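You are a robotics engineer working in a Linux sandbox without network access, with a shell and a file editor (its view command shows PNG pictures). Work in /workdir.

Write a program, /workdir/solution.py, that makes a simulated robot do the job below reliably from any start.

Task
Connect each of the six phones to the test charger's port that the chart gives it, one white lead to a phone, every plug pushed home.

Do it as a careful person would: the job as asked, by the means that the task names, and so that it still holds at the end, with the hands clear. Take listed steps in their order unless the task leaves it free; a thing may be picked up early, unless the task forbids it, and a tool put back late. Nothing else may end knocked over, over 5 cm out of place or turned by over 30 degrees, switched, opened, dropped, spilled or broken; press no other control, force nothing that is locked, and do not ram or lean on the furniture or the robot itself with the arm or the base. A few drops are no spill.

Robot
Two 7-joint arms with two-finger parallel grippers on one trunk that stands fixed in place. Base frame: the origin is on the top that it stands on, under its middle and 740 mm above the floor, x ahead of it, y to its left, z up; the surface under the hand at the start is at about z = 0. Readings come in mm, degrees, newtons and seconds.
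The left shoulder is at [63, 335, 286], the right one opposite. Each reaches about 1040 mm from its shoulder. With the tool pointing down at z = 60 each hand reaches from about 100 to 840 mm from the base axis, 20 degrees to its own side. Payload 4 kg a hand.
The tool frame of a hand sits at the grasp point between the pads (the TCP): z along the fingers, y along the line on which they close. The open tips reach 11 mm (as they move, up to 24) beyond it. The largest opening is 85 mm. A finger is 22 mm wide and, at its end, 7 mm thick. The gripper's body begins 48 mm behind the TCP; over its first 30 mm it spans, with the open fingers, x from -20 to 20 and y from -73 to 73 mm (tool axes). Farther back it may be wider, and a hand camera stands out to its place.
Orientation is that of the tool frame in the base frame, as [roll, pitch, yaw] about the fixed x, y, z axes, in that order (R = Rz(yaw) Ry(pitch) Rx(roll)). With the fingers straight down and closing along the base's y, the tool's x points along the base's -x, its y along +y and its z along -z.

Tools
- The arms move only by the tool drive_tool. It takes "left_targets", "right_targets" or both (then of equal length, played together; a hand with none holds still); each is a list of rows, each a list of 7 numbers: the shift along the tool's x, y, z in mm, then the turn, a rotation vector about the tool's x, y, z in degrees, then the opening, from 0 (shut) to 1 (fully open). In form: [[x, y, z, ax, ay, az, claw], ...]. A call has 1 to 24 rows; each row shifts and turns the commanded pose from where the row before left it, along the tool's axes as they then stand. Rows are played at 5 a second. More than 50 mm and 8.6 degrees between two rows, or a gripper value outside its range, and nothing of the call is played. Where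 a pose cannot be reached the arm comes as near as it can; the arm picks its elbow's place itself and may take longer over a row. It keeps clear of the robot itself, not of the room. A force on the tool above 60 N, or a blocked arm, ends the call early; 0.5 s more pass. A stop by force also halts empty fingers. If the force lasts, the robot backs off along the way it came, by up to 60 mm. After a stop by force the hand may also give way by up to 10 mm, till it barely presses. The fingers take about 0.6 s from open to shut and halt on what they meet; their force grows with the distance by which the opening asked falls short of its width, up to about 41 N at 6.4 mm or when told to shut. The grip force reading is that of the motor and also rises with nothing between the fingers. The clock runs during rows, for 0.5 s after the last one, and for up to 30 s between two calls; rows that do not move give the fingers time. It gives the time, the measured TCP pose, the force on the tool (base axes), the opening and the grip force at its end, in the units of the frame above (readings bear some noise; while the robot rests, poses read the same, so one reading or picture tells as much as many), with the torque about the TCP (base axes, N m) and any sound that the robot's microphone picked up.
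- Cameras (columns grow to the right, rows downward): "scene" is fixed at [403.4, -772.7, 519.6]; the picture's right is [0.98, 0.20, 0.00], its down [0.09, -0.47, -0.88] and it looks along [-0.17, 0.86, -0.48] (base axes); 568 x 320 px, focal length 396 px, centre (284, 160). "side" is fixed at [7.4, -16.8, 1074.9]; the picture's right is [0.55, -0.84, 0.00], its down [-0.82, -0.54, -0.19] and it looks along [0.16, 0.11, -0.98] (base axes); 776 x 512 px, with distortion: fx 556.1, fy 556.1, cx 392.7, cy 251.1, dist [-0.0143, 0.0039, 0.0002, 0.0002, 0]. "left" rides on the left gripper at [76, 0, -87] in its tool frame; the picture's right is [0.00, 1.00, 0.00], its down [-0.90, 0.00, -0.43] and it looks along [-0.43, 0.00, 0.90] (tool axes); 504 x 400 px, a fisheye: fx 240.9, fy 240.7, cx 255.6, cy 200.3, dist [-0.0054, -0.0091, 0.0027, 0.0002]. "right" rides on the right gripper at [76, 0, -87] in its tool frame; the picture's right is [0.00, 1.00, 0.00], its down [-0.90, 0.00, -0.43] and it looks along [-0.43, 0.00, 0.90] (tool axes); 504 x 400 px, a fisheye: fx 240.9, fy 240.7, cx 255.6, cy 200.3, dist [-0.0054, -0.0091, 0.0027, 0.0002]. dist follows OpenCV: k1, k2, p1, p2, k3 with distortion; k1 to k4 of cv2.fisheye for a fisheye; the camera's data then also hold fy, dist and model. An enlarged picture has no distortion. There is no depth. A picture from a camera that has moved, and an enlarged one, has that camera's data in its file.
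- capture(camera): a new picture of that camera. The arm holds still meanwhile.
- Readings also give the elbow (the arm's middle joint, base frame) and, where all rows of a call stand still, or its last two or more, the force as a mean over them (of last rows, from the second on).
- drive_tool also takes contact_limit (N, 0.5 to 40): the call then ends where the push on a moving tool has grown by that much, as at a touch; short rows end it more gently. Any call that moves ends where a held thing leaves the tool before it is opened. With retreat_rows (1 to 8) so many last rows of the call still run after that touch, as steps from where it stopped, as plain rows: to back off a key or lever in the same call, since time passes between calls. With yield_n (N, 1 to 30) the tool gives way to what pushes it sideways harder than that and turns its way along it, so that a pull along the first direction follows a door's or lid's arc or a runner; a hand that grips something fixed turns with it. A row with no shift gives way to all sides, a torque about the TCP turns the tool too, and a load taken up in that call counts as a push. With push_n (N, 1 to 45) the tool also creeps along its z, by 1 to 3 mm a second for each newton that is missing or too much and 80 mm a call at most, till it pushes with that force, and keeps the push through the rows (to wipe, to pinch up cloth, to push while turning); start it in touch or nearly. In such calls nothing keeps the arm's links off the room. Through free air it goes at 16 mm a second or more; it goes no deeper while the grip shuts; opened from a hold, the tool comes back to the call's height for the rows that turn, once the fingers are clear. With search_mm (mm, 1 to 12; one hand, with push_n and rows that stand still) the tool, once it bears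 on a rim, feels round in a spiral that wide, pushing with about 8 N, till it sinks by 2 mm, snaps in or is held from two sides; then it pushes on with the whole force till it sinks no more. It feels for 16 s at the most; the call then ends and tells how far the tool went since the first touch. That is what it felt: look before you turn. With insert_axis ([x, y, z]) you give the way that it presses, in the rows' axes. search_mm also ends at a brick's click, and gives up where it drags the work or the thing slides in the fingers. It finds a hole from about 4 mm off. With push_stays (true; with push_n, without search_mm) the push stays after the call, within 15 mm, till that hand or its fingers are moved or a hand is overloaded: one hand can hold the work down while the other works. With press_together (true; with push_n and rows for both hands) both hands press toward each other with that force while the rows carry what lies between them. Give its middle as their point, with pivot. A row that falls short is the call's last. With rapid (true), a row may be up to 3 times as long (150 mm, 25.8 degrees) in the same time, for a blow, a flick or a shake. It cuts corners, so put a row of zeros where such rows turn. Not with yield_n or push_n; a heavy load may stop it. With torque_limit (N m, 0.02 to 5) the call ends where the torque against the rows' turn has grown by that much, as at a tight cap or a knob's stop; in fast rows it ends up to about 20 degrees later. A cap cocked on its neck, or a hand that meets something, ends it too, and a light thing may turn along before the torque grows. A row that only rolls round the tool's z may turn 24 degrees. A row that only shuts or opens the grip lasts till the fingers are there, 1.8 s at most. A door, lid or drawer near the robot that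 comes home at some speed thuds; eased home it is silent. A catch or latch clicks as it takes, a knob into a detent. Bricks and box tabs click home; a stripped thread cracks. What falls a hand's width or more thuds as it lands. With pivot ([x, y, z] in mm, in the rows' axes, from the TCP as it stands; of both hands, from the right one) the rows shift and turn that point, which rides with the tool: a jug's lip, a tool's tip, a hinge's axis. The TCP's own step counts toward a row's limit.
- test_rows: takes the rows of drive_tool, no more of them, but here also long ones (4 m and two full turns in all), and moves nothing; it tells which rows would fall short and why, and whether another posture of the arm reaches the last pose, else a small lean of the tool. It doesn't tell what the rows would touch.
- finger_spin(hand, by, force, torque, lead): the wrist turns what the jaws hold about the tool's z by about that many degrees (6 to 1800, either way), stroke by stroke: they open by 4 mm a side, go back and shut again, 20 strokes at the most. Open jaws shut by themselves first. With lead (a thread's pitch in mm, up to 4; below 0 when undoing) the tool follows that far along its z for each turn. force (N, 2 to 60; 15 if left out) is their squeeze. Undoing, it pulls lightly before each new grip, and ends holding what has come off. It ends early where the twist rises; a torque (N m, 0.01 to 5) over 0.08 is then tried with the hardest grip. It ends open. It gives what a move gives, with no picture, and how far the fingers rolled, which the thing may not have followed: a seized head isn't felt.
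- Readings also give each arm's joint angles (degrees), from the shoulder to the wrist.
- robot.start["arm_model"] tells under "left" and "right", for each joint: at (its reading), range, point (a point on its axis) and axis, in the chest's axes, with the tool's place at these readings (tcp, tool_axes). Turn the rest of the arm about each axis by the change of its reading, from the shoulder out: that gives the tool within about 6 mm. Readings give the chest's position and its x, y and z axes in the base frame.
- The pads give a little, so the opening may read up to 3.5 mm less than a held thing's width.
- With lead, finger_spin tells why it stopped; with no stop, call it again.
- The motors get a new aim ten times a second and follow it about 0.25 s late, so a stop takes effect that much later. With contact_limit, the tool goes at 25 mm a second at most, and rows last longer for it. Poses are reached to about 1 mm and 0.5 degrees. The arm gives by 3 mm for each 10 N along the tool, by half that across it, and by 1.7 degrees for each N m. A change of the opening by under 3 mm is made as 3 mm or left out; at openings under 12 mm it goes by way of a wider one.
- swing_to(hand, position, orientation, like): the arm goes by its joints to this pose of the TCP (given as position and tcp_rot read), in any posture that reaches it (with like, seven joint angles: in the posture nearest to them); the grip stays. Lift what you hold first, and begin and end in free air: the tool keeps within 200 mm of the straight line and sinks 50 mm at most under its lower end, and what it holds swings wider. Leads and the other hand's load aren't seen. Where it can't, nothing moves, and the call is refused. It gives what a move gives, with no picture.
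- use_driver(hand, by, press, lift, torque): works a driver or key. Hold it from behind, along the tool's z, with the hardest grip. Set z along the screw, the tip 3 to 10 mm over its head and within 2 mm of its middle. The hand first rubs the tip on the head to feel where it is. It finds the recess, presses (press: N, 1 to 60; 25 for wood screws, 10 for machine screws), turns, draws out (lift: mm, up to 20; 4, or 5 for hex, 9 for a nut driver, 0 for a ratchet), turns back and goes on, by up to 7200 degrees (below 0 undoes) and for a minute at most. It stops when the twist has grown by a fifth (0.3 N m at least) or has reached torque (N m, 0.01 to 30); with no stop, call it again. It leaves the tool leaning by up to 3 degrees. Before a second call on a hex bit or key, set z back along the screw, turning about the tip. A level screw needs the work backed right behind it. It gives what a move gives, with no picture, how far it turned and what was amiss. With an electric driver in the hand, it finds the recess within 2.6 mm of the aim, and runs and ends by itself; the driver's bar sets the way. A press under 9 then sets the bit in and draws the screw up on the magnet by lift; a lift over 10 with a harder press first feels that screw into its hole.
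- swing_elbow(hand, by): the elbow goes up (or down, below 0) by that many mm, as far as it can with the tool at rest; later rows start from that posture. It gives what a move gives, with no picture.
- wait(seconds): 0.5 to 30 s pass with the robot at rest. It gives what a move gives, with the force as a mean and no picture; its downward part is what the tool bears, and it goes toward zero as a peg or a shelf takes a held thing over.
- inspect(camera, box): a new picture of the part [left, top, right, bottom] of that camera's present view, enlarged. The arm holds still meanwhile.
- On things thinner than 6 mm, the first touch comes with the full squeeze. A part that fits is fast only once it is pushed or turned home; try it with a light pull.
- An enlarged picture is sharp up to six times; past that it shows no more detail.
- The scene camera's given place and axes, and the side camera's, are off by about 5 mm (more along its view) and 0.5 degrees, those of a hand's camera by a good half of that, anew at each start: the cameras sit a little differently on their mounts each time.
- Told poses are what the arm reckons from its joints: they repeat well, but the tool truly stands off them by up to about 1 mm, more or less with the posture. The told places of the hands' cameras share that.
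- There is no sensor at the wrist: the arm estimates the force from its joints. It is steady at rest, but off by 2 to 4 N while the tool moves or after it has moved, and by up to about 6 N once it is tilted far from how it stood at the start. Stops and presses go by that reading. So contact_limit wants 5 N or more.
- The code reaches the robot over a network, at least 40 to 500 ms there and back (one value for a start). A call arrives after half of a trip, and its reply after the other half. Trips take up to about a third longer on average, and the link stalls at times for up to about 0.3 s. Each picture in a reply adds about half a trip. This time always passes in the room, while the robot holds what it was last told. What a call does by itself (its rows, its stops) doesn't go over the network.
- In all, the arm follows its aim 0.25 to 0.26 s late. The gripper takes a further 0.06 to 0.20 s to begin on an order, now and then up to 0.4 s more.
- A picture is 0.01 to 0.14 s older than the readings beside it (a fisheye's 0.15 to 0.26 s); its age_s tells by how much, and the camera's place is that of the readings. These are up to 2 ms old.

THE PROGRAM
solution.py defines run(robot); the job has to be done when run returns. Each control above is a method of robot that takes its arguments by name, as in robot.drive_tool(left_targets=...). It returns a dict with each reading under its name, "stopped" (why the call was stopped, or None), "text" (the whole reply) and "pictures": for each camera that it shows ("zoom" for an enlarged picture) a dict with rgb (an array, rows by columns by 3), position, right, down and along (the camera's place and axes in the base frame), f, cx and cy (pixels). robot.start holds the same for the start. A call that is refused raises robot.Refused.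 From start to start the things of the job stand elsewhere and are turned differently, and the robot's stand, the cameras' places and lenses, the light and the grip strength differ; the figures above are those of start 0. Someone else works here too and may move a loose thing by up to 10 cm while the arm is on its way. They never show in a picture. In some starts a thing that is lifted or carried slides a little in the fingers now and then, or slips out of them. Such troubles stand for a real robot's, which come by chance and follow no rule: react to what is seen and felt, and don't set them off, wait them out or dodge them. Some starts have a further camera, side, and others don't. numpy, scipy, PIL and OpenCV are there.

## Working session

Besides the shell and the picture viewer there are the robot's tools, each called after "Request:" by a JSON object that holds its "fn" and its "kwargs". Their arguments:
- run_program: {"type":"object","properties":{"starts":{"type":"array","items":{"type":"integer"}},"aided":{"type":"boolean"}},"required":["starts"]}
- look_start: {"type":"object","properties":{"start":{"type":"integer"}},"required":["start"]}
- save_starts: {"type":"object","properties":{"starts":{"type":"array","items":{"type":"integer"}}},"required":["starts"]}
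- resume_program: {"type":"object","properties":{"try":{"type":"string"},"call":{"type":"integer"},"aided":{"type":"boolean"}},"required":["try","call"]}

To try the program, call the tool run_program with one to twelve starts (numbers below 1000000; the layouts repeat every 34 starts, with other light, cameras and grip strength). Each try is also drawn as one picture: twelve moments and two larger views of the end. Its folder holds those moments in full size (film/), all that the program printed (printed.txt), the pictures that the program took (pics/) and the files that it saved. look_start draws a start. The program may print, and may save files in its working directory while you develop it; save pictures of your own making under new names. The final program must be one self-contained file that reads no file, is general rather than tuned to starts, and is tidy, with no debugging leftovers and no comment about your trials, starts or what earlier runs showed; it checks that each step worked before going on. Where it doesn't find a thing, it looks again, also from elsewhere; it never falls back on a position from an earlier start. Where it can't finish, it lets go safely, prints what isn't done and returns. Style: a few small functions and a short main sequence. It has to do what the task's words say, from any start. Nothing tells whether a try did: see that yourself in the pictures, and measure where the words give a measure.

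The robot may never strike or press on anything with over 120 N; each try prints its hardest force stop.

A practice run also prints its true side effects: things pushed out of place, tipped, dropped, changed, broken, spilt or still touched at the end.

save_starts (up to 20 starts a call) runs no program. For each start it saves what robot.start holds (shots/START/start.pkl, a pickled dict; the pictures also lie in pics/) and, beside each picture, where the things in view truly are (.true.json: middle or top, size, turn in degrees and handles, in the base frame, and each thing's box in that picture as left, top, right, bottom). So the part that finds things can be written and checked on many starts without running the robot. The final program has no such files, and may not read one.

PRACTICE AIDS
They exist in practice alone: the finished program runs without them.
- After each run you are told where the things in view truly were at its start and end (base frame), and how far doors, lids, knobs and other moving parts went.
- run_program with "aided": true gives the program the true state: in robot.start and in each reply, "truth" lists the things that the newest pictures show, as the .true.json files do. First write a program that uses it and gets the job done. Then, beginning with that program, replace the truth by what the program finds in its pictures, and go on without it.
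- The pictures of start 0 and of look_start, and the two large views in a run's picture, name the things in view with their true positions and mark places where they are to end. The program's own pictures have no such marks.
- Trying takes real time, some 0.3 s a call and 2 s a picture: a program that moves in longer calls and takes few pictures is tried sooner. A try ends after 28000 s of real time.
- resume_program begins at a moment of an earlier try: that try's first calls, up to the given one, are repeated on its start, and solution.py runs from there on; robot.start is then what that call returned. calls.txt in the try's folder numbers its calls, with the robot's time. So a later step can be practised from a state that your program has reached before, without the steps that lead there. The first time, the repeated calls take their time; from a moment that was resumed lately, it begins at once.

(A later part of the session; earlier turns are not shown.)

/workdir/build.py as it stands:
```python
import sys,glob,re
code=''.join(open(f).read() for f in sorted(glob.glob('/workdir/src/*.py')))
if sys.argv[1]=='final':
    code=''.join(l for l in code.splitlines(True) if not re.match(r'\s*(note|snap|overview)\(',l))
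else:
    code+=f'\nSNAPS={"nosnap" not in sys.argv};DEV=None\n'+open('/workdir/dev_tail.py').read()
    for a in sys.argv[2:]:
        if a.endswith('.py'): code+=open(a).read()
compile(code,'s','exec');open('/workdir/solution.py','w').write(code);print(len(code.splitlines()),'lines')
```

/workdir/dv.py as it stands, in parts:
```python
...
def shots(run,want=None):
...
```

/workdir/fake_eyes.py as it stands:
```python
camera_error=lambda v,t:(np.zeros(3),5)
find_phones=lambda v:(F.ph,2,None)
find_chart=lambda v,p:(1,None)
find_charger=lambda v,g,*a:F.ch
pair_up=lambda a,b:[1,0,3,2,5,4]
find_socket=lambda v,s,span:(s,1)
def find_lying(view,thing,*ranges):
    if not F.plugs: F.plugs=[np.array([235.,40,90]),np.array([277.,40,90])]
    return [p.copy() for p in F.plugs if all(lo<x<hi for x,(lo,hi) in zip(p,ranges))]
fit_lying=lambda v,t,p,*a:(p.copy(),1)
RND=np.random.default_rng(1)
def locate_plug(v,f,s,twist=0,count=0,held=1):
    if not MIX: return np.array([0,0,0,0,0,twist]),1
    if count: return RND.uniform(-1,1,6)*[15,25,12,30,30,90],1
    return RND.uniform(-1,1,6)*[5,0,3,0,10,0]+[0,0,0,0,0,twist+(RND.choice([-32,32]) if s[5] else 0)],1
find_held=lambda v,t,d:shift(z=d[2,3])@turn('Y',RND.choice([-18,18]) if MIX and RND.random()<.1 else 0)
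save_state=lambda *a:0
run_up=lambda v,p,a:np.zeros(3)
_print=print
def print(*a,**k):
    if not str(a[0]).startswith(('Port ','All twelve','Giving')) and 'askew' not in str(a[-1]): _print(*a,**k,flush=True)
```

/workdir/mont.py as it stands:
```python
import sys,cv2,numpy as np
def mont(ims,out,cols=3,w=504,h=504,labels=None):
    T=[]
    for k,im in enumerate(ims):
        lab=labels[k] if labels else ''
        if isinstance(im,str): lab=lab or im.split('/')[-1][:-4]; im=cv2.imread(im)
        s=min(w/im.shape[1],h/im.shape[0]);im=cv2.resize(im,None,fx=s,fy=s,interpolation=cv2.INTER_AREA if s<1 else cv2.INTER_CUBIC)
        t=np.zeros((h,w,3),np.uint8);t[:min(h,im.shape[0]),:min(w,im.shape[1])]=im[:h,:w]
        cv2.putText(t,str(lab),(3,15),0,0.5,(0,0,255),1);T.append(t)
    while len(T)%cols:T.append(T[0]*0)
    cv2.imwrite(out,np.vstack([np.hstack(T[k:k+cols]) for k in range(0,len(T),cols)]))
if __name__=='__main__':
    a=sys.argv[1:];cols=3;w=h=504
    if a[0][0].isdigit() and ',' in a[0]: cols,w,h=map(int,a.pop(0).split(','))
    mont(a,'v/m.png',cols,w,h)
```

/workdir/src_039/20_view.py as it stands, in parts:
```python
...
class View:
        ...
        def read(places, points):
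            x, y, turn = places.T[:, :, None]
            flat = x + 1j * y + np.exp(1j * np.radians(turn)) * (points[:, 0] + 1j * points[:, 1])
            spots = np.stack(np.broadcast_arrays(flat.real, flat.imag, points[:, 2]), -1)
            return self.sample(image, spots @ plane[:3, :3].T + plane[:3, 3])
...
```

```bash
cd /workdir && cut -c1-150 runs/042_start177/log.txt
```

```text
  0     0 /workdir/runs/039_start177 263
  0     0 (2 2 0 1 0 0)
  0     0 --- 4 plug_charger
  2   678 charger [388.8 -19.6 3.2] 5.30
  4   680 socket [390.0 -36.5 38.5] 1.87
  4   680 held 23.00 1.95 0.44 1.01
  6   684 held 21.79 2.75 -0.00 1.08
 10   688 close [-0.39 0.45 0.00] 3.05
 13   691 touch [-0.49 0.05 -5.3]
 14   693 pushed 14 [-0.93 -0.88 -3.4] [0.10 1.8 12.8]
 15   694   ! drive_tool  heard: snap
 15   694 pushed 20 [-0.75 -0.67 -0.51] [-1.40 3.4 21.0]
 16   696 pushed 26 [-0.00 0.10 -0.41] [-2.6 4.7 26.7]
 17   697 pushed 5 [0.10 0.01 -0.00] [2.4 -1.40 3.5]
 19   702 caught low [389.7 -35.0 79.0] [0.10 -2.0 -1.10]
 22   706 caught low [390.5 -34.7 83.2] [-0.40 -2.7 -2.1]
 27   722 retaken [12.5] [3.5 -1.10 2.6]
 28   724 pushed 26 [-1.6 -0.30 1.7] [-0.80 4.3 25.1]
 29   725 pushed 5 [-0.01 0.10 -0.10] [4.6 -1.30 4.3]
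 39   765 FINISHED (2 2 0 2 0 0)
 39   765 END real 230.71
```

```bash
cd /workdir && rm -rf src_043 && cp -r src src_043 && python3 build.py dev && python3 -m py_compile solution.py && tail -3 solution.py; timeout 500 python3 fake.py 21 -t 2>&1 | tail -3
```

```text
1421 lines
    try: (DEV or _run)(p)
    except Exception: note(traceback.format_exc(limit=-4))
    note('END real', time.time() - T0); pickle.dump(REC, open('rec.pkl', 'wb'))
21 [475.  -7.   0.] [369.  -0.  12.] 10 T 1052 cpu 59 r r r r r r
```

Request:
{"fn": "run_program", "kwargs": {"starts": [178,179,180,182,183,184,185,186,187,188,190,191]}}

```text
start 178: the program ran to its end; ended at 1568 s after 623 calls; force stops 0; side effects: none; picture: runs/043_start178/film.png
truly, at the start (base frame, mm): white charging lead middle [162.0, 283.0, 2.0]; charging lead plug middle [131.0, 178.0, 4.0], turned -5.0 degrees; charging lead plug middle [173.0, 174.0, 4.0], turned -5.0 degrees; white charging lead middle [219.0, 175.0, 2.0]; charging lead plug middle [210.0, 65.0, 4.0], turned 7.0 degrees; charging lead plug middle [252.0, 70.0, 4.0], turned 7.0 degrees; white charging lead middle [368.0, 322.0, 2.0]; charging lead plug middle [372.0, 212.0, 4.0], turned 13.0 degrees; charging lead plug middle [413.0, 222.0, 4.0], turned 13.0 degrees; white charging lead middle [172.0, -221.0, 2.0]; charging lead plug middle [192.0, -112.0, 4.0], turned -22.0 degrees; charging lead plug middle [231.0, -128.0, 4.0], turned -22.0 degrees; white charging lead middle [251.0, -297.0, 2.0]; charging lead plug middle [259.0, -187.0, 4.0], turned -15.0 degrees; charging lead plug middle [300.0, -198.0, 4.0], turned -15.0 degrees; white charging lead middle [375.0, -328.0, 2.0]
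truly, at the end (base frame, mm): white charging lead middle [412.0, 97.0, 177.0]; charging lead plug middle [467.0, 195.0, 159.0], turned 93.0 degrees; charging lead plug middle [365.0, 68.0, 51.0], turned -95.0 degrees; white charging lead middle [430.0, -43.0, 146.0]; charging lead plug middle [469.0, 36.0, 159.0], turned 93.0 degrees; charging lead plug middle [360.0, -16.0, 51.0], turned -93.0 degrees; white charging lead middle [429.0, 56.0, 122.0]; charging lead plug middle [467.0, 115.0, 159.0], turned 93.0 degrees; charging lead plug middle [367.0, 110.0, 51.0], turned -96.0 degrees; white charging lead middle [430.0, -117.0, 116.0]; charging lead plug middle [467.0, -205.0, 159.0], turned -92.0 degrees; charging lead plug middle [358.0, -58.0, 51.0], turned 87.0 degrees; white charging lead middle [418.0, -162.0, 117.0]; charging lead plug middle [356.0, -100.0, 51.0], turned 88.0 degrees; charging lead plug middle [467.0, -125.0, 159.0], turned -87.0 degrees; white charging lead middle [425.0, 41.0, 129.0]

start 179: the program ran to its end; ended at 1507 s after 612 calls; force stops 0; side effects: none; picture: runs/043_start179/film.png
truly, at the start (base frame, mm): white charging lead middle [272.0, 160.0, 2.0]; charging lead plug middle [213.0, 81.0, 4.0], turned -25.0 degrees; charging lead plug middle [251.0, 63.0, 4.0], turned -25.0 degrees; white charging lead middle [257.0, 337.0, 2.0]; charging lead plug middle [267.0, 228.0, 4.0], turned 16.0 degrees; charging lead plug middle [307.0, 240.0, 4.0], turned 16.0 degrees; white charging lead middle [363.0, 278.0, 2.0]; charging lead plug middle [354.0, 168.0, 4.0], turned 7.0 degrees; charging lead plug middle [396.0, 173.0, 4.0], turned 7.0 degrees; white charging lead middle [132.0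, -237.0, 4.0]; charging lead plug middle [80.0, -136.0, 4.0], turned 16.0 degrees; charging lead plug middle [124.0, -130.0, 4.0], turned 18.0 degrees; white charging lead middle [150.0, -183.0, 3.0]; charging lead plug middle [169.0, -75.0, 4.0], turned -23.0 degrees; charging lead plug middle [209.0, -89.0, 4.0], turned -17.0 degrees; white charging lead middle [399.0, -331.0, 2.0]
truly, at the end (base frame, mm): white charging lead middle [435.0, -42.0, 103.0]; charging lead plug middle [467.0, 35.0, 159.0], turned 93.0 degrees; charging lead plug middle [372.0, -29.0, 51.0], turned -80.0 degrees; white charging lead middle [381.0, 164.0, 120.0]; charging lead plug middle [353.0, 53.0, 51.0], turned -75.0 degrees; charging lead plug middle [467.0, 196.0, 159.0], turned 90.0 degrees; white charging lead middle [404.0, 162.0, 122.0]; charging lead plug middle [344.0, 94.0, 51.0], turned -77.0 degrees; charging lead plug middle [467.0, 115.0, 159.0], turned 87.0 degrees; white charging lead middle [432.0, -57.0, 121.0]; charging lead plug middle [467.0, -125.0, 159.0], turned -91.0 degrees; charging lead plug middle [390.0, -111.0, 51.0], turned 103.0 degrees; white charging lead middle [440.0, -119.0, 113.0]; charging lead plug middle [381.0, -70.0, 51.0], turned -77.0 degrees; charging lead plug middle [467.0, -205.0, 159.0], turned 89.0 degrees; white charging lead middle [422.0, 40.0, 134.0]

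start 180: the program ran to its end; ended at 1721 s after 662 calls; force stops 0; side effects: none; picture: runs/043_start180/film.png
truly, at the start (base frame, mm): white charging lead middle [204.0, 332.0, 2.0]; charging lead plug middle [185.0, 224.0, 4.0], turned 1.0 degrees; charging lead plug middle [227.0, 224.0, 4.0], turned 1.0 degrees; white charging lead middle [322.0, 395.0, 2.0]; charging lead plug middle [272.0, 296.0, 4.0], turned -15.0 degrees; charging lead plug middle [313.0, 285.0, 4.0], turned -15.0 degrees; white charging lead middle [408.0, 401.0, 2.0]; charging lead plug middle [376.0, 296.0, 4.0], turned -6.0 degrees; charging lead plug middle [418.0, 292.0, 4.0], turned -6.0 degrees; white charging lead middle [95.0, -113.0, 2.0]; charging lead plug middle [92.0, -2.0, 4.0], turned -9.0 degrees; charging lead plug middle [133.0, -9.0, 4.0], turned -9.0 degrees; white charging lead middle [282.0, -85.0, 2.0]; charging lead plug middle [219.0, 3.0, 4.0], turned 29.0 degrees; charging lead plug middle [256.0, 24.0, 4.0], turned 29.0 degrees; white charging lead middle [354.0, -246.0, 3.0]
truly, at the end (base frame, mm): white charging lead middle [436.0, 134.0, 140.0]; charging lead plug middle [384.0, 96.0, 51.0], turned -91.0 degrees; charging lead plug middle [467.0, 55.0, 159.0], turned 87.0 degrees; white charging lead middle [403.0, 253.0, 110.0]; charging lead plug middle [386.0, 138.0, 51.0], turned -90.0 degrees; charging lead plug middle [467.0, 295.0, 159.0], turned 91.0 degrees; white charging lead middle [437.0, 136.0, 140.0]; charging lead plug middle [467.0, 215.0, 159.0], turned 93.0 degrees; charging lead plug middle [388.0, 180.0, 51.0], turned -95.0 degrees; white charging lead middle [393.0, -84.0, 120.0]; charging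 lead plug middle [380.0, 12.0, 51.0], turned 88.0 degrees; charging lead plug middle [467.0, -105.0, 159.0], turned -88.0 degrees; white charging lead middle [420.0, -85.0, 136.0]; charging lead plug middle [378.0, -30.0, 51.0], turned 87.0 degrees; charging lead plug middle [467.0, -25.0, 159.0], turned -87.0 degrees; white charging lead middle [395.0, 139.0, 115.0]

start 182: the program ran to its end; ended at 1447 s after 615 calls; force stops 0; side effects: none; picture: runs/043_start182/film.png
truly, at the start (base frame, mm): white charging lead middle [295.0, 197.0, 2.0]; charging lead plug middle [230.0, 109.0, 4.0], turned -25.0 degrees; charging lead plug middle [267.0, 90.0, 4.0], turned -25.0 degrees; white charging lead middle [297.0, 330.0, 3.0]; charging lead plug middle [265.0, 223.0, 4.0], turned -4.0 degrees; charging lead plug middle [310.0, 221.0, 4.0], turned -7.0 degrees; white charging lead middle [434.0, 319.0, 2.0]; charging lead plug middle [385.0, 220.0, 4.0], turned -15.0 degrees; charging lead plug middle [426.0, 210.0, 4.0], turned -15.0 degrees; white charging lead middle [263.0, -186.0, 3.0]; charging lead plug middle [220.0, -85.0, 4.0], turned 12.0 degrees; charging lead plug middle [261.0, -76.0, 4.0], turned 12.0 degrees; white charging lead middle [253.0, -329.0, 2.0]; charging lead plug middle [285.0, -223.0, 4.0], turned -28.0 degrees; charging lead plug middle [322.0, -243.0, 4.0], turned -28.0 degrees; white charging lead middle [354.0, -339.0, 2.0]
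truly, at the end (base frame, mm): white charging lead middle [433.0, -35.0, 127.0]; charging lead plug middle [468.0, 35.0, 159.0], turned 93.0 degrees; charging lead plug middle [373.0, -10.0, 51.0], turned -78.0 degrees; white charging lead middle [422.0, 95.0, 166.0]; charging lead plug middle [467.0, 195.0, 159.0], turned 93.0 degrees; charging lead plug middle [354.0, 71.0, 51.0], turned -79.0 degrees; white charging lead middle [423.0, 66.0, 114.0]; charging lead plug middle [467.0, 115.0, 159.0], turned 93.0 degrees; charging lead plug middle [345.0, 112.0, 51.0], turned -79.0 degrees; white charging lead middle [438.0, -121.0, 99.0]; charging lead plug middle [467.0, -205.0, 159.0], turned -92.0 degrees; charging lead plug middle [383.0, -51.0, 51.0], turned 103.0 degrees; white charging lead middle [437.0, -157.0, 114.0]; charging lead plug middle [392.0, -92.0, 51.0], turned 103.0 degrees; charging lead plug middle [468.0, -125.0, 159.0], turned -87.0 degrees; white charging lead middle [424.0, 42.0, 130.0]

start 183: the program ran to its end; ended at 3579 s after 1233 calls; force stops 0; side effects: none; picture: runs/043_start183/film.png
truly, at the start (base frame, mm): white charging lead middle [222.0, 432.0, 2.0]; charging lead plug middle [188.0, 327.0, 4.0], turned -7.0 degrees; charging lead plug middle [229.0, 322.0, 4.0], turned -7.0 degrees; white charging lead middle [360.0, 512.0, 3.0]; charging lead plug middle [287.0, 429.0, 4.0], turned -30.0 degrees; charging lead plug middle [323.0, 409.0, 4.0], turned -29.0 degrees; white charging lead middle [419.0, 540.0, 3.0]; charging lead plug middle [381.0, 438.0, 4.0], turned -11.0 degrees; charging lead plug middle [414.0, 430.0, 4.0], turned -12.0 degrees; white charging lead middle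 [140.0, -121.0, 2.0]; charging lead plug middle [188.0, -22.0, 4.0], turned -37.0 degrees; charging lead plug middle [222.0, -47.0, 4.0], turned -37.0 degrees; white charging lead middle [265.0, -7.0, 3.0]; charging lead plug middle [201.0, 83.0, 4.0], turned 24.0 degrees; charging lead plug middle [240.0, 100.0, 4.0], turned 24.0 degrees; white charging lead middle [308.0, -107.0, 2.0]
truly, at the end (base frame, mm): white charging lead middle [399.0, 359.0, 108.0]; charging lead plug middle [380.0, 242.0, 51.0], turned -83.0 degrees; charging lead plug middle [467.0, 395.0, 159.0], turned 90.0 degrees; white charging lead middle [414.0, 186.0, 191.0]; charging lead plug middle [467.0, 235.0, 159.0], turned 92.0 degrees; charging lead plug middle [389.0, 158.0, 51.0], turned -81.0 degrees; white charging lead middle [395.0, 262.0, 116.0]; charging lead plug middle [467.0, 315.0, 159.0], turned 93.0 degrees; charging lead plug middle [375.0, 284.0, 51.0], turned -87.0 degrees; white charging lead middle [375.0, 101.0, 107.0]; charging lead plug middle [463.0, 75.0, 160.0], turned -90.0 degrees; charging lead plug middle [397.0, 75.0, 51.0], turned 98.0 degrees; white charging lead middle [152.0, 61.0, 12.0]; charging lead plug middle [150.0, 46.0, 7.0], turned -125.0 degrees; charging lead plug middle [227.0, 24.0, 7.0], turned 41.0 degrees; white charging lead middle [395.0, 117.0, 129.0]

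start 184: the program ran to its end; ended at 1613 s after 628 calls; force stops 0; side effects: none; picture: runs/043_start184/film.png
truly, at the start (base frame, mm): white charging lead middle [207.0, 226.0, 4.0]; charging lead plug middle [135.0, 144.0, 4.0], turned -28.0 degrees; charging lead plug middle [172.0, 124.0, 4.0], turned -28.0 degrees; white charging lead middle [220.0, 322.0, 2.0]; charging lead plug middle [180.0, 219.0, 4.0], turned -10.0 degrees; charging lead plug middle [222.0, 212.0, 4.0], turned -10.0 degrees; white charging lead middle [323.0, 361.0, 2.0]; charging lead plug middle [354.0, 255.0, 4.0], turned 27.0 degrees; charging lead plug middle [391.0, 275.0, 4.0], turned 27.0 degrees; white charging lead middle [230.0, -184.0, 3.0]; charging lead plug middle [175.0, -91.0, 4.0], turned 12.0 degrees; charging lead plug middle [214.0, -74.0, 4.0], turned 19.0 degrees; white charging lead middle [255.0, -195.0, 4.0]; charging lead plug middle [261.0, -85.0, 4.0], turned -13.0 degrees; charging lead plug middle [301.0, -95.0, 4.0], turned -15.0 degrees; white charging lead middle [327.0, -243.0, 2.0]
truly, at the end (base frame, mm): white charging lead middle [412.0, 125.0, 118.0]; charging lead plug middle [378.0, 45.0, 51.0], turned -83.0 degrees; charging lead plug middle [467.0, 85.0, 159.0], turned 87.0 degrees; white charging lead middle [392.0, 231.0, 118.0]; charging lead plug middle [370.0, 129.0, 51.0], turned -82.0 degrees; charging lead plug middle [467.0, 245.0, 159.0], turned 90.0 degrees; white charging lead middle [423.0, 228.0, 130.0]; charging lead plug middle [366.0, 171.0, 51.0], turned -83.0 degrees; charging lead plug middle [468.0, 165.0, 159.0], turned 87.0 degrees; white charging lead middle [402.0, -105.0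, 112.0]; charging lead plug middle [383.0, 3.0, 51.0], turned 96.0 degrees; charging lead plug middle [467.0, -155.0, 159.0], turned -89.0 degrees; white charging lead middle [436.0, 5.0, 143.0]; charging lead plug middle [467.0, -75.0, 159.0], turned -93.0 degrees; charging lead plug middle [387.0, -39.0, 51.0], turned 96.0 degrees; white charging lead middle [426.0, 98.0, 138.0]

start 185: the program ran to its end; ended at 1661 s after 626 calls; force stops 0; side effects: none; picture: runs/043_start185/film.png
truly, at the start (base frame, mm): white charging lead middle [161.0, 222.0, 2.0]; charging lead plug middle [140.0, 114.0, 4.0], turned 0.0 degrees; charging lead plug middle [182.0, 114.0, 4.0], turned 0.0 degrees; white charging lead middle [242.0, 330.0, 2.0]; charging lead plug middle [228.0, 221.0, 4.0], turned 4.0 degrees; charging lead plug middle [270.0, 224.0, 4.0], turned 4.0 degrees; white charging lead middle [343.0, 339.0, 2.0]; charging lead plug middle [306.0, 235.0, 4.0], turned -9.0 degrees; charging lead plug middle [348.0, 229.0, 4.0], turned -9.0 degrees; white charging lead middle [144.0, -270.0, 3.0]; charging lead plug middle [116.0, -160.0, 4.0], turned 8.0 degrees; charging lead plug middle [159.0, -163.0, 4.0], turned 7.0 degrees; white charging lead middle [191.0, -286.0, 3.0]; charging lead plug middle [193.0, -180.0, 4.0], turned -11.0 degrees; charging lead plug middle [235.0, -181.0, 4.0], turned -13.0 degrees; white charging lead middle [376.0, -286.0, 2.0]
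truly, at the end (base frame, mm): white charging lead middle [349.0, 59.0, 109.0]; charging lead plug middle [337.0, -13.0, 51.0], turned -82.0 degrees; charging lead plug middle [417.0, 35.0, 159.0], turned 88.0 degrees; white charging lead middle [343.0, 177.0, 117.0]; charging lead plug middle [327.0, 70.0, 51.0], turned -80.0 degrees; charging lead plug middle [416.0, 195.0, 159.0], turned 88.0 degrees; white charging lead middle [372.0, 174.0, 125.0]; charging lead plug middle [321.0, 112.0, 51.0], turned -82.0 degrees; charging lead plug middle [417.0, 115.0, 159.0], turned 87.0 degrees; white charging lead middle [396.0, -116.0, 108.0]; charging lead plug middle [343.0, -55.0, 51.0], turned -83.0 degrees; charging lead plug middle [417.0, -205.0, 159.0], turned 89.0 degrees; white charging lead middle [389.0, -45.0, 135.0]; charging lead plug middle [417.0, -125.0, 159.0], turned -93.0 degrees; charging lead plug middle [348.0, -97.0, 51.0], turned 98.0 degrees; white charging lead middle [381.0, 50.0, 145.0]

start 186: the program ran to its end; ended at 1518 s after 612 calls; force stops 0; side effects: none; picture: runs/043_start186/film.png
truly, at the start (base frame, mm): white charging lead middle [175.0, 221.0, 2.0]; charging lead plug middle [99.0, 143.0, 4.0], turned -33.0 degrees; charging lead plug middle [134.0, 120.0, 4.0], turned -33.0 degrees; white charging lead middle [292.0, 381.0, 2.0]; charging lead plug middle [269.0, 274.0, 4.0], turned -1.0 degrees; charging lead plug middle [311.0, 273.0, 4.0], turned -1.0 degrees; white charging lead middle [437.0, 367.0, 2.0]; charging lead plug middle [387.0, 275.0, 4.0], turned -29.0 degrees; charging lead plug middle [424.0, 255.0, 4.0], turned -28.0 degrees; white charging lead middle [147.0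, -234.0, 2.0]; charging lead plug middle [120.0, -127.0, 4.0], turned 3.0 degrees; charging lead plug middle [162.0, -125.0, 4.0], turned 3.0 degrees; white charging lead middle [329.0, -169.0, 5.0]; charging lead plug middle [251.0, -94.0, 4.0], turned 36.0 degrees; charging lead plug middle [285.0, -70.0, 4.0], turned 36.0 degrees; white charging lead middle [329.0, -242.0, 2.0]
truly, at the end (base frame, mm): white charging lead middle [405.0, 109.0, 98.0]; charging lead plug middle [389.0, 41.0, 51.0], turned -82.0 degrees; charging lead plug middle [468.0, 85.0, 159.0], turned 90.0 degrees; white charging lead middle [447.0, 150.0, 156.0]; charging lead plug middle [467.0, 245.0, 159.0], turned 93.0 degrees; charging lead plug middle [380.0, 124.0, 51.0], turned -84.0 degrees; white charging lead middle [432.0, 119.0, 123.0]; charging lead plug middle [467.0, 165.0, 159.0], turned 93.0 degrees; charging lead plug middle [375.0, 166.0, 51.0], turned -84.0 degrees; white charging lead middle [437.0, 3.0, 130.0]; charging lead plug middle [467.0, -75.0, 159.0], turned -91.0 degrees; charging lead plug middle [398.0, -43.0, 51.0], turned 97.0 degrees; white charging lead middle [407.0, -111.0, 112.0]; charging lead plug middle [467.0, -155.0, 159.0], turned 90.0 degrees; charging lead plug middle [394.0, -1.0, 51.0], turned -83.0 degrees; white charging lead middle [433.0, 85.0, 122.0]

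start 187: the program ran to its end; ended at 1512 s after 638 calls; force stops 0; side effects: none; picture: runs/043_start187/film.png
truly, at the start (base frame, mm): white charging lead middle [214.0, 265.0, 2.0]; charging lead plug middle [196.0, 159.0, 4.0], turned 4.0 degrees; charging lead plug middle [237.0, 156.0, 4.0], turned 0.0 degrees; white charging lead middle [206.0, 370.0, 3.0]; charging lead plug middle [224.0, 261.0, 4.0], turned 22.0 degrees; charging lead plug middle [265.0, 276.0, 4.0], turned 21.0 degrees; white charging lead middle [354.0, 312.0, 2.0]; charging lead plug middle [296.0, 219.0, 4.0], turned -21.0 degrees; charging lead plug middle [335.0, 204.0, 4.0], turned -21.0 degrees; white charging lead middle [96.0, -193.0, 3.0]; charging lead plug middle [139.0, -88.0, 4.0], turned -34.0 degrees; charging lead plug middle [175.0, -118.0, 4.0], turned -30.0 degrees; white charging lead middle [173.0, -113.0, 2.0]; charging lead plug middle [197.0, -8.0, 4.0], turned -26.0 degrees; charging lead plug middle [237.0, -21.0, 4.0], turned -23.0 degrees; white charging lead middle [353.0, -278.0, 2.0]
truly, at the end (base frame, mm): white charging lead middle [373.0, -25.0, 110.0]; charging lead plug middle [417.0, 5.0, 159.0], turned 93.0 degrees; charging lead plug middle [312.0, 48.0, 51.0], turned -91.0 degrees; white charging lead middle [380.0, 137.0, 165.0]; charging lead plug middle [417.0, 245.0, 159.0], turned 93.0 degrees; charging lead plug middle [313.0, 90.0, 51.0], turned -91.0 degrees; white charging lead middle [363.0, 206.0, 117.0]; charging lead plug middle [313.0, 133.0, 51.0], turned -88.0 degrees; charging lead plug middle [417.0, 165.0, 159.0], turned 87.0 degrees; white charging lead middle [368.0, -17.0, 125.0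]; charging lead plug middle [417.0, -75.0, 159.0], turned -93.0 degrees; charging lead plug middle [311.0, -78.0, 51.0], turned 90.0 degrees; white charging lead middle [378.0, -57.0, 124.0]; charging lead plug middle [417.0, -155.0, 159.0], turned -92.0 degrees; charging lead plug middle [311.0, -36.0, 51.0], turned 90.0 degrees; white charging lead middle [345.0, 98.0, 120.0]

start 188: the program ran to its end; ended at 1515 s after 613 calls; force stops 0; side effects: none; picture: runs/043_start188/film.png
truly, at the start (base frame, mm): white charging lead middle [-4.0, 191.0, 2.0]; charging lead plug middle [40.0, 90.0, 4.0], turned 35.0 degrees; charging lead plug middle [74.0, 114.0, 4.0], turned 35.0 degrees; white charging lead middle [214.0, 262.0, 2.0]; charging lead plug middle [198.0, 154.0, 4.0], turned 3.0 degrees; charging lead plug middle [239.0, 155.0, 4.0], turned 3.0 degrees; white charging lead middle [329.0, 341.0, 2.0]; charging lead plug middle [299.0, 236.0, 4.0], turned -5.0 degrees; charging lead plug middle [341.0, 232.0, 4.0], turned -5.0 degrees; white charging lead middle [119.0, -156.0, 2.0]; charging lead plug middle [149.0, -50.0, 4.0], turned -27.0 degrees; charging lead plug middle [186.0, -68.0, 4.0], turned -27.0 degrees; white charging lead middle [240.0, -269.0, 2.0]; charging lead plug middle [223.0, -160.0, 4.0], turned -2.0 degrees; charging lead plug middle [265.0, -162.0, 4.0], turned -2.0 degrees; white charging lead middle [343.0, -285.0, 2.0]
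truly, at the end (base frame, mm): white charging lead middle [346.0, 105.0, 125.0]; charging lead plug middle [310.0, 32.0, 51.0], turned -95.0 degrees; charging lead plug middle [418.0, 85.0, 159.0], turned 88.0 degrees; white charging lead middle [381.0, 145.0, 165.0]; charging lead plug middle [417.0, 245.0, 159.0], turned 93.0 degrees; charging lead plug middle [316.0, 116.0, 51.0], turned -94.0 degrees; white charging lead middle [373.0, 220.0, 121.0]; charging lead plug middle [318.0, 158.0, 51.0], turned -92.0 degrees; charging lead plug middle [417.0, 165.0, 159.0], turned 87.0 degrees; white charging lead middle [378.0, -53.0, 129.0]; charging lead plug middle [417.0, -155.0, 159.0], turned -92.0 degrees; charging lead plug middle [307.0, -10.0, 51.0], turned 87.0 degrees; white charging lead middle [362.0, -118.0, 124.0]; charging lead plug middle [305.0, -52.0, 51.0], turned 86.0 degrees; charging lead plug middle [419.0, -75.0, 159.0], turned -87.0 degrees; white charging lead middle [375.0, 91.0, 123.0]

start 190: the program ran to its end; ended at 1559 s after 648 calls; force stops 0; side effects: none; picture: runs/043_start190/film.png
truly, at the start (base frame, mm): white charging lead middle [27.0, 154.0, 2.0]; charging lead plug middle [78.0, 57.0, 4.0], turned 39.0 degrees; charging lead plug middle [111.0, 83.0, 4.0], turned 39.0 degrees; white charging lead middle [188.0, 261.0, 2.0]; charging lead plug middle [157.0, 155.0, 4.0], turned -5.0 degrees; charging lead plug middle [199.0, 151.0, 4.0], turned -5.0 degrees; white charging lead middle [426.0, 291.0, 2.0]; charging lead plug middle [367.0, 198.0, 4.0], turned -22.0 degrees; charging lead plug middle [406.0, 183.0, 4.0], turned -22.0 degrees; white charging lead middle [198.0,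 -203.0, 3.0]; charging lead plug middle [194.0, -94.0, 4.0], turned -10.0 degrees; charging lead plug middle [235.0, -101.0, 4.0], turned -10.0 degrees; white charging lead middle [209.0, -303.0, 2.0]; charging lead plug middle [179.0, -197.0, 4.0], turned 5.0 degrees; charging lead plug middle [221.0, -194.0, 4.0], turned 5.0 degrees; white charging lead middle [348.0, -301.0, 2.0]
truly, at the end (base frame, mm): white charging lead middle [403.0, 54.0, 104.0]; charging lead plug middle [376.0, -21.0, 51.0], turned -97.0 degrees; charging lead plug middle [467.0, 35.0, 159.0], turned 87.0 degrees; white charging lead middle [407.0, 168.0, 109.0]; charging lead plug middle [388.0, 62.0, 51.0], turned -96.0 degrees; charging lead plug middle [467.0, 195.0, 159.0], turned 90.0 degrees; white charging lead middle [436.0, 46.0, 131.0]; charging lead plug middle [467.0, 115.0, 159.0], turned 93.0 degrees; charging lead plug middle [394.0, 104.0, 51.0], turned -100.0 degrees; white charging lead middle [427.0, -57.0, 118.0]; charging lead plug middle [467.0, -125.0, 159.0], turned -93.0 degrees; charging lead plug middle [363.0, -104.0, 51.0], turned 83.0 degrees; white charging lead middle [440.0, -120.0, 108.0]; charging lead plug middle [467.0, -205.0, 159.0], turned -91.0 degrees; charging lead plug middle [369.0, -63.0, 51.0], turned 82.0 degrees; white charging lead middle [432.0, 43.0, 145.0]

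start 191: the program ran to its end; ended at 1331 s after 599 calls; force stops 0; side effects: none; picture: runs/043_start191/film.png
truly, at the start (base frame, mm): white charging lead middle [89.0, 173.0, 2.0]; charging lead plug middle [119.0, 67.0, 4.0], turned 27.0 degrees; charging lead plug middle [157.0, 86.0, 4.0], turned 27.0 degrees; white charging lead middle [163.0, 206.0, 2.0]; charging lead plug middle [205.0, 104.0, 4.0], turned 33.0 degrees; charging lead plug middle [240.0, 127.0, 4.0], turned 33.0 degrees; white charging lead middle [401.0, 322.0, 2.0]; charging lead plug middle [373.0, 216.0, 4.0], turned -4.0 degrees; charging lead plug middle [415.0, 213.0, 4.0], turned -4.0 degrees; white charging lead middle [139.0, -199.0, 2.0]; charging lead plug middle [117.0, -91.0, 4.0], turned 1.0 degrees; charging lead plug middle [159.0, -91.0, 4.0], turned 1.0 degrees; white charging lead middle [281.0, -235.0, 2.0]; charging lead plug middle [234.0, -135.0, 4.0], turned 14.0 degrees; charging lead plug middle [275.0, -125.0, 4.0], turned 14.0 degrees; white charging lead middle [426.0, -317.0, 2.0]
truly, at the end (base frame, mm): white charging lead middle [387.0, 64.0, 132.0]; charging lead plug middle [364.0, -20.0, 51.0], turned -77.0 degrees; charging lead plug middle [467.0, 35.0, 159.0], turned 87.0 degrees; white charging lead middle [424.0, 94.0, 165.0]; charging lead plug middle [467.0, 195.0, 159.0], turned 93.0 degrees; charging lead plug middle [349.0, 63.0, 51.0], turned -80.0 degrees; white charging lead middle [421.0, 61.0, 116.0]; charging lead plug middle [467.0, 115.0, 159.0], turned 93.0 degrees; charging lead plug middle [341.0, 104.0, 51.0], turned -81.0 degrees; white charging lead middle [436.0, -106.0, 124.0]; charging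 lead plug middle [467.0, -205.0, 159.0], turned -92.0 degrees; charging lead plug middle [373.0, -61.0, 51.0], turned 101.0 degrees; white charging lead middle [431.0, -51.0, 139.0]; charging lead plug middle [467.0, -125.0, 159.0], turned -93.0 degrees; charging lead plug middle [380.0, -102.0, 51.0], turned 101.0 degrees; white charging lead middle [422.0, 38.0, 125.0]
```

```bash
cd /workdir; cat sm.sh; bash sm.sh 043 14 | cut -c1-170
```

```text
for d in runs/$1_start*/; do s=${d#*start}; echo "== ${s%/}: $(grep -E "TROUBLE|pop|FINISHED|GIVING|caught|drag|Error" $d/log.txt | sed -E 's/^ *([0-9]+) +[0-9]+ /\1:/; s/TROUBLE //; s/the plug did not go home/nothome/; s/drag .*/drag/; s/FINISHED/FIN/; s/the plug sits askew in the fingers/askew/' | cut -c1-70 | head -${2:-14} | tr '\n' '|')"; done
== 178: 65:1 plug_phone nothome|621:FIN (2 2 2 2 2 2) 0|
== 179: 609:FIN (2 2 2 2 2 2) 0|
== 180: 118:2 take_lead stopped in row 6 (right hand): the held thing left the|308:caught low [383.1 97.0 90.0] [-3.4 -2.6 -1.40]|317:caught low [382.9 95.3 107.7] [-3.0 
== 182: 406:6 take_lead stopped in row 5 (right hand): the held thing left the|615:FIN (2 2 2 2 2 2) 0|
== 183: 143:2 take_lead the fingers did not get the plug|453:caught [386.2 200.1 160.3] [-0.80 -1.00 -4.0]|598:5 catch_second_plug the hanging plug was not seen|609:5 cat
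== 184: 520:drag|628:FIN (2 2 2 2 2 2) 0|
== 185: 624:FIN (2 2 2 2 2 2) 0|
== 186: 612:FIN (2 2 2 2 2 2) 0|
== 187: 256:3 plug_phone nothome|437:6 take_lead the fingers did not get the plug|637:FIN (2 2 2 2 2 2) 0|
== 188: 611:FIN (2 2 2 2 2 2) 0|
== 190: 98:caught [392.9 103.9 207.1] [-1.30 -3.5 -0.80]|355:caught low [470.0 -44.2 217.3] [-0.30 0.10 -0.70]|498:6 plug_charger nothome|646:FIN (2 2 2 2 2 2) 0|
== 191: 389:caught low [356.3 22.4 89.3] [0.90 0.40 -1.20]|598:FIN (2 2 2 2 2 2) 0|
```

```bash
cd /workdir; cat runs/043_start183/printed.txt | head -50 | cut -c1-130; awk '$1>=560' runs/043_start183/log.txt | grep -E -- "---|TROUBLE|hanging|pick|closed|drag|held by" | cut -c1-150 | head -90
```

```text
575  1403 pick [242.9 117.1 150.0] ([242.6 115.2 150.0]) 0.78 (0 right 14 0 0 0) [-10.4 6.0 0.00]
578  1407 closed right [12.8] [-2.4 1.20 0.20]
579  1411 --- 5 pass_first_plug
584  1429 held by right [13.2] [-2.3 1.27 0.59 -0.38 -0.36 0.00] 0.53
587  1434 closed left [13.2]
589  1436 --- 5 catch_second_plug
597  1458 hanging at [78.0 46.6 -34.5 59.2 8.4 -82.4] 0.51
598  1472 TROUBLE 5 catch_second_plug the hanging plug was not seen
600  1475 --- 5 catch_second_plug
608  1491 hanging at [77.8 -69.5 -19.8 -60.0 -20.4 8.4] 0.51
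609  1518 TROUBLE 5 catch_second_plug the hanging plug was not seen
611  1521 --- 5 catch_second_plug
619  1540 hanging at [79.2 -74.3 -20.5 -59.1 -17.2 12.6] 0.51
620  1559 TROUBLE 5 catch_second_plug the hanging plug was not seen
622  1562 --- 5 pass_back
629  1584 held by left [12.8] [-7.9 0.35 0.37 0.41 18.9 0.00] 0.45
631  1588 closed right [7.6]
633  1591 --- 5 pass_first_plug
638  1603 held by right [7.6] [-0.90 -0.08 0.00 2.0 -0.01 90.0] 0.60
641  1609 closed left [12.4]
642  1610 TROUBLE 5 pass_first_plug stopped in row 1 (left hand): the held thing left the tool; the commanded pose is now the measured one
644  1612 --- 5 catch_second_plug
650  1629 TROUBLE 5 catch_second_plug stopped in row 1 (left hand): the held thing left the tool; the commanded pose is now the measured one
652  1632 --- 5 catch_second_plug
660  1649 hanging at [78.8 23.8 -24.6 60.0 5.4 -18.7] 0.55
661  1662 TROUBLE 5 catch_second_plug the hanging plug was not seen
663  1665 --- 5 catch_second_plug
671  1684 hanging at [75.9 37.8 -31.9 60.0 5.6 -32.5] 0.51
672  1699 TROUBLE 5 catch_second_plug the hanging plug was not seen
674  1702 --- 5 put_down
679  1719 --- 5 take_lead
694  1768 pick [204.5 32.3 73.6] ([204.3 30.4 65.6]) 0.81 (0 right 14 0 0 0) [9.9 21.8 0.00]
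695  1772 TROUBLE 5 take_lead it no longer lies there
697  1776 --- 5 take_lead
723  1900 pick [248.8 52.0 11.3] ([252.3 52.1 8.2]) 0.95 (900.00 right 0 0.00 0.00 0.00) [0.00 0.00 0.00]
726  1905 closed on cord 21 [0.00]
729  1909 closed on cord 14 [0.00]
732  1912 closed on cord 7 [2.1]
732  1912 drag ([302.3 -97.9 8.2] (0 right 14 0 0 0)) 8
735  1925 --- 5 take_lead
751  1984 pick [256.4 -112.3 81.1] ([253.5 -115.3 77.9]) 0.81 (0 right 14 0 0 0) [5.1 23.5 0.00]
754  1989 closed right [0.00] [1.50 0.20 5.1]
756  1994 TROUBLE 5 take_lead the fingers did not get the plug
758  1998 --- 5 take_lead
773  2050 pick [261.4 -142.8 102.4] ([259.9 -141.9 100.1]) 0.81 (0 right 14 0 0 0) [-4.2 23.6 0.00]
776  2055 closed right [8.4] [-2.0 1.00 -0.70]
776  2055 drag ([309.9 -91.9 100.1] (0 right 14 0 0 0)) 8
779  2065 --- 5 take_lead
804  2158 pick [324.3 -103.5 103.3] ([322.3 -106.8 102.0]) 0.82 (0 right 14 0 0 0) [-5.0 23.5 0.00]
807  2163 closed right [0.00] [-1.30 2.0 0.50]
809  2168 TROUBLE 5 take_lead the fingers did not get the plug
811  2172 --- 5 take_lead
837  2295 pick [371.3 -50.2 68.2] ([369.9 -52.4 68.2]) 0.95 (900.00 right 0 0.00 0.00 0.00) [0.00 0.00 0.00]
840  2300 closed on cord 21 [0.00]
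843  2304 closed on cord 14 [0.00]
846  2308 closed on cord 7 [0.00]
849  2312 closed on cord 0 [2.3]
849  2312 drag ([219.9 -2.4 68.2] (0 right 14 0 0 0)) 8
852  2323 --- 5 take_lead
866  2372 pick [210.0 -79.3 109.6] ([210.1 -79.0 109.7]) 0.78 (0 right 14 0 0 0) [-4.0 11.3 0.00]
869  2377 closed right [10.7] [0.90 2.3 4.7]
869  2377 drag ([260.1 -79.0 109.7] (0 right 14 0 0 0)) 8
872  2385 --- 5 take_lead
896  2494 pick [289.6 -39.4 66.9] ([292.5 -31.4 65.3]) 0.95 (900.00 left 0 0.00 0.00 0.00) [0.00 0.00 0.00]
899  2499 closed on cord 21 [0.00]
902  2503 closed on cord 14 [0.00]
905  2507 closed on cord 7 [1.30]
905  2507 drag ([192.5 68.6 65.3] (0 right 14 0 0 0)) 8
908  2518 --- 5 take_lead
933  2644 pick [277.7 73.8 8.8] ([276.4 75.2 -0.70]) 0.96 (960.00 right 0 0.00 -20.00 0.00) [0.00 -0.00 -0.00]
936  2649 closed on cord 21 [0.00]
939  2653 closed on cord 14 [0.00]
942  2656 closed on cord 7 [0.00]
945  2660 closed on cord 0 [2.7]
945  2660 drag ([276.4 -74.8 -0.70] (0 right 14 0 0 0)) 220
949  2686 --- 5 take_lead
963  2739 pick [369.4 -40.7 256.7] ([363.7 -42.5 280.2]) 0.82 (0 right 14 0 0 0) [0.00 -0.00 0.00]
966  2744 closed right [12.8] [-1.10 0.90 1.00]
967  2749 --- 5 pass_first_plug
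972  2760 held by right [12.8] [5.0 0.22 -0.84 -2.0 -27.5 0.00] 0.59
976  2769 closed left [13.2]
978  2772 --- 5 pass_back
984  2793 held by left [13.2] [0.31 0.13 0.44 -1.15 -6.5 0.00] 0.48
986  2797 closed right [8.0]
988  2800 --- 5 pass_first_plug
993  2811 held by right [7.6] [-0.50 -0.62 -0.36 0.50 -0.83 90.0] 0.64
996  2816 closed left [12.8]
998  2818 --- 5 catch_second_plug
1006  2837 hanging at [76.4 27.8 -26.8 60.0 5.4 -45.9] 0.55
1007  2852 TROUBLE 5 catch_second_plug the hanging plug was not seen
```

View /workdir/runs/043_start183/film.png

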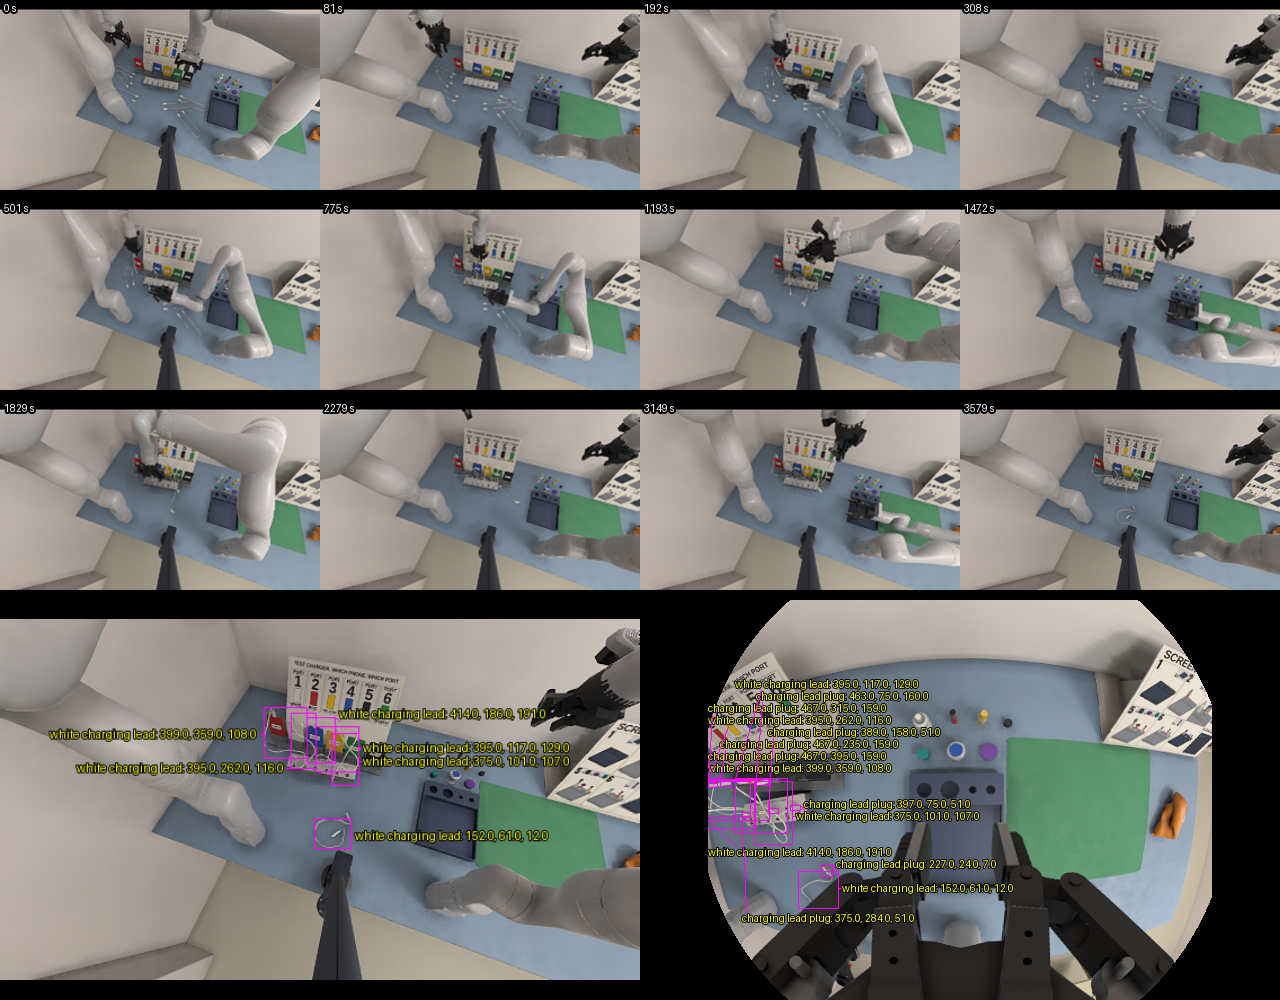

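```bash
cd /workdir && ls runs/043_start183/pics/*.png | sed 's/.*\///' | awk -F_ '$1>=545 && $1<=700' | tr '\n' ' '; cat d3.py; awk '$1>=545 && $1<=600' runs/043_start183/log.txt | cut -c1-200;  awk '$1>=1007' runs/043_start183/log.txt | grep -E -- "---|TROUBLE|hanging|GIV" | cut -c1-120
```

```text
550_zoom.png 553_zoom.png 559_zoom.png 565_zoom.png 579_zoom.png 580_zoom.png 587_left.png 589_zoom.png 595_zoom.png 610_side.png 616_left.png 621_right.png 623_right.png 626_right.png 630_right.png 638_zoom.png 639_zoom.png 649_zoom.png 652_zoom.png 661_zoom.png 664_zoom.png 672_zoom.png 675_zoom.png 685_zoom.png 686_zoom.png 694_zoom.png 695_zoom.png exec(open('dv.py').read())
ims=[];labs=[]
for a in sys.argv[2:]:
    s,ns=a.split(':');run=sys.argv[1]+'_start'+s;ns=list(map(int,ns.split(',')))
    for v in shots(run,ns): ims.append(v.file);labs.append(f'{s}:{v.r["n"]} {v.cam}')
mont(ims,'v/m.png',3,560,440,labs)
545  1310 touch [0.00 -0.84 -5.6]
546  1312 pushed 14 [-0.32 -0.58 -4.9] [0.30 1.30 14.9]
547  1313   ! drive_tool  heard: snap
547  1313 pushed 20 [-0.00 -0.34 -1.40] [-1.6 0.80 14.2]
548  1315 pushed 26 [-0.39 -0.05 0.31] [-4.3 2.8 25.4]
549  1316 pushed 5 [0.00 -0.00 0.00] [0.00 -0.70 5.8]
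556  1337 --- 5 take_lead
571  1393 plugs 4 ([243.0 117.0 150.0])
575  1403 pick [242.9 117.1 150.0] ([242.6 115.2 150.0]) 0.78 (0 right 14 0 0 0) [-10.4 6.0 0.00]
578  1407 closed right [12.8] [-2.4 1.20 0.20]
579  1411 --- 5 pass_first_plug
584  1429 held by right [13.2] [-2.3 1.27 0.59 -0.38 -0.36 0.00] 0.53
587  1434 closed left [13.2]
589  1436 --- 5 catch_second_plug
597  1458 hanging at [78.0 46.6 -34.5 59.2 8.4 -82.4] 0.51
598  1472 TROUBLE 5 catch_second_plug the hanging plug was not seen
600  1475 --- 5 catch_second_plug
1007  2852 TROUBLE 5 catch_second_plug the hanging plug was not seen
1009  2855 --- 5 catch_second_plug
1017  2871 hanging at [80.0 37.2 -25.5 60.0 5.9 -23.1] 0.51
1018  2887 TROUBLE 5 catch_second_plug the hanging plug was not seen
1020  2890 --- 5 catch_second_plug
1028  2909 hanging at [73.7 -58.7 -17.1 59.4 15.0 10.3] 0.49
1029  2928 TROUBLE 5 catch_second_plug the hanging plug was not seen
1031  2931 --- 5 put_down
1036  2948 --- 5 take_lead
1055  3018 --- 5 pass_first_plug
1065  3040 --- 5 catch_second_plug
1073  3058 hanging at [76.2 27.1 -26.7 60.0 4.7 -46.1] 0.60
1081  3087 hanging at [30.8 -66.9 -13.7 54.4 -57.7 -33.9] 0.56
1085  3110 TROUBLE 5 catch_second_plug the right hand did not get the plug
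1086  3112 --- 5 catch_second_plug
1095  3132 hanging at [75.4 30.0 -28.1 60.0 5.2 -48.3] 0.58
1103  3159 hanging at [28.3 -80.0 -6.3 60.0 -60.0 -71.3] 0.58
1107  3179 TROUBLE 5 catch_second_plug the right hand did not get the plug
1108  3181 --- 5 catch_second_plug
1117  3199 hanging at [77.2 17.3 -22.5 59.3 6.4 -44.9] 0.55
1118  3216 TROUBLE 5 catch_second_plug the hanging plug was not seen
1120  3220 --- 5 put_down
1125  3236 --- 5 take_lead
1166  3375 --- 5 take_lead
1185  3452 --- 5 pass_first_plug
1195  3473 --- 5 pass_back
1205  3501 --- 5 pass_first_plug
1215  3520 --- 5 catch_second_plug
1223  3539 hanging at [70.1 -59.0 -17.5 60.0 0.40 12.1] 0.56
1224  3553 TROUBLE 5 catch_second_plug the hanging plug was not seen
1226  3556 GIVING UP too many steps failed
```

```bash
cd /workdir && python3 - <<'E'
import sys
exec(open('dv.py').read())
vs=[v for v in shots('043_start183',list(range(556,625)))]
print([(v.r['n'],v.cam) for v in vs])
sel=[v for v in vs if v.r['n'] in (561,564,566,570,574,575,594,597,605,608,616,619)]
mont([v.file for v in sel],'v/m.png',4,480,440,[f"{v.r['n']} {v.cam}" for v in sel])
E
```

```text
[(556, 'side'), (562, 'left'), (567, 'right'), (569, 'right'), (571, 'right'), (575, 'right'), (583, 'left'), (584, 'right'), (594, 'right'), (597, 'right'), (605, 'right'), (608, 'right'), (616, 'right'), (619, 'right')]
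```

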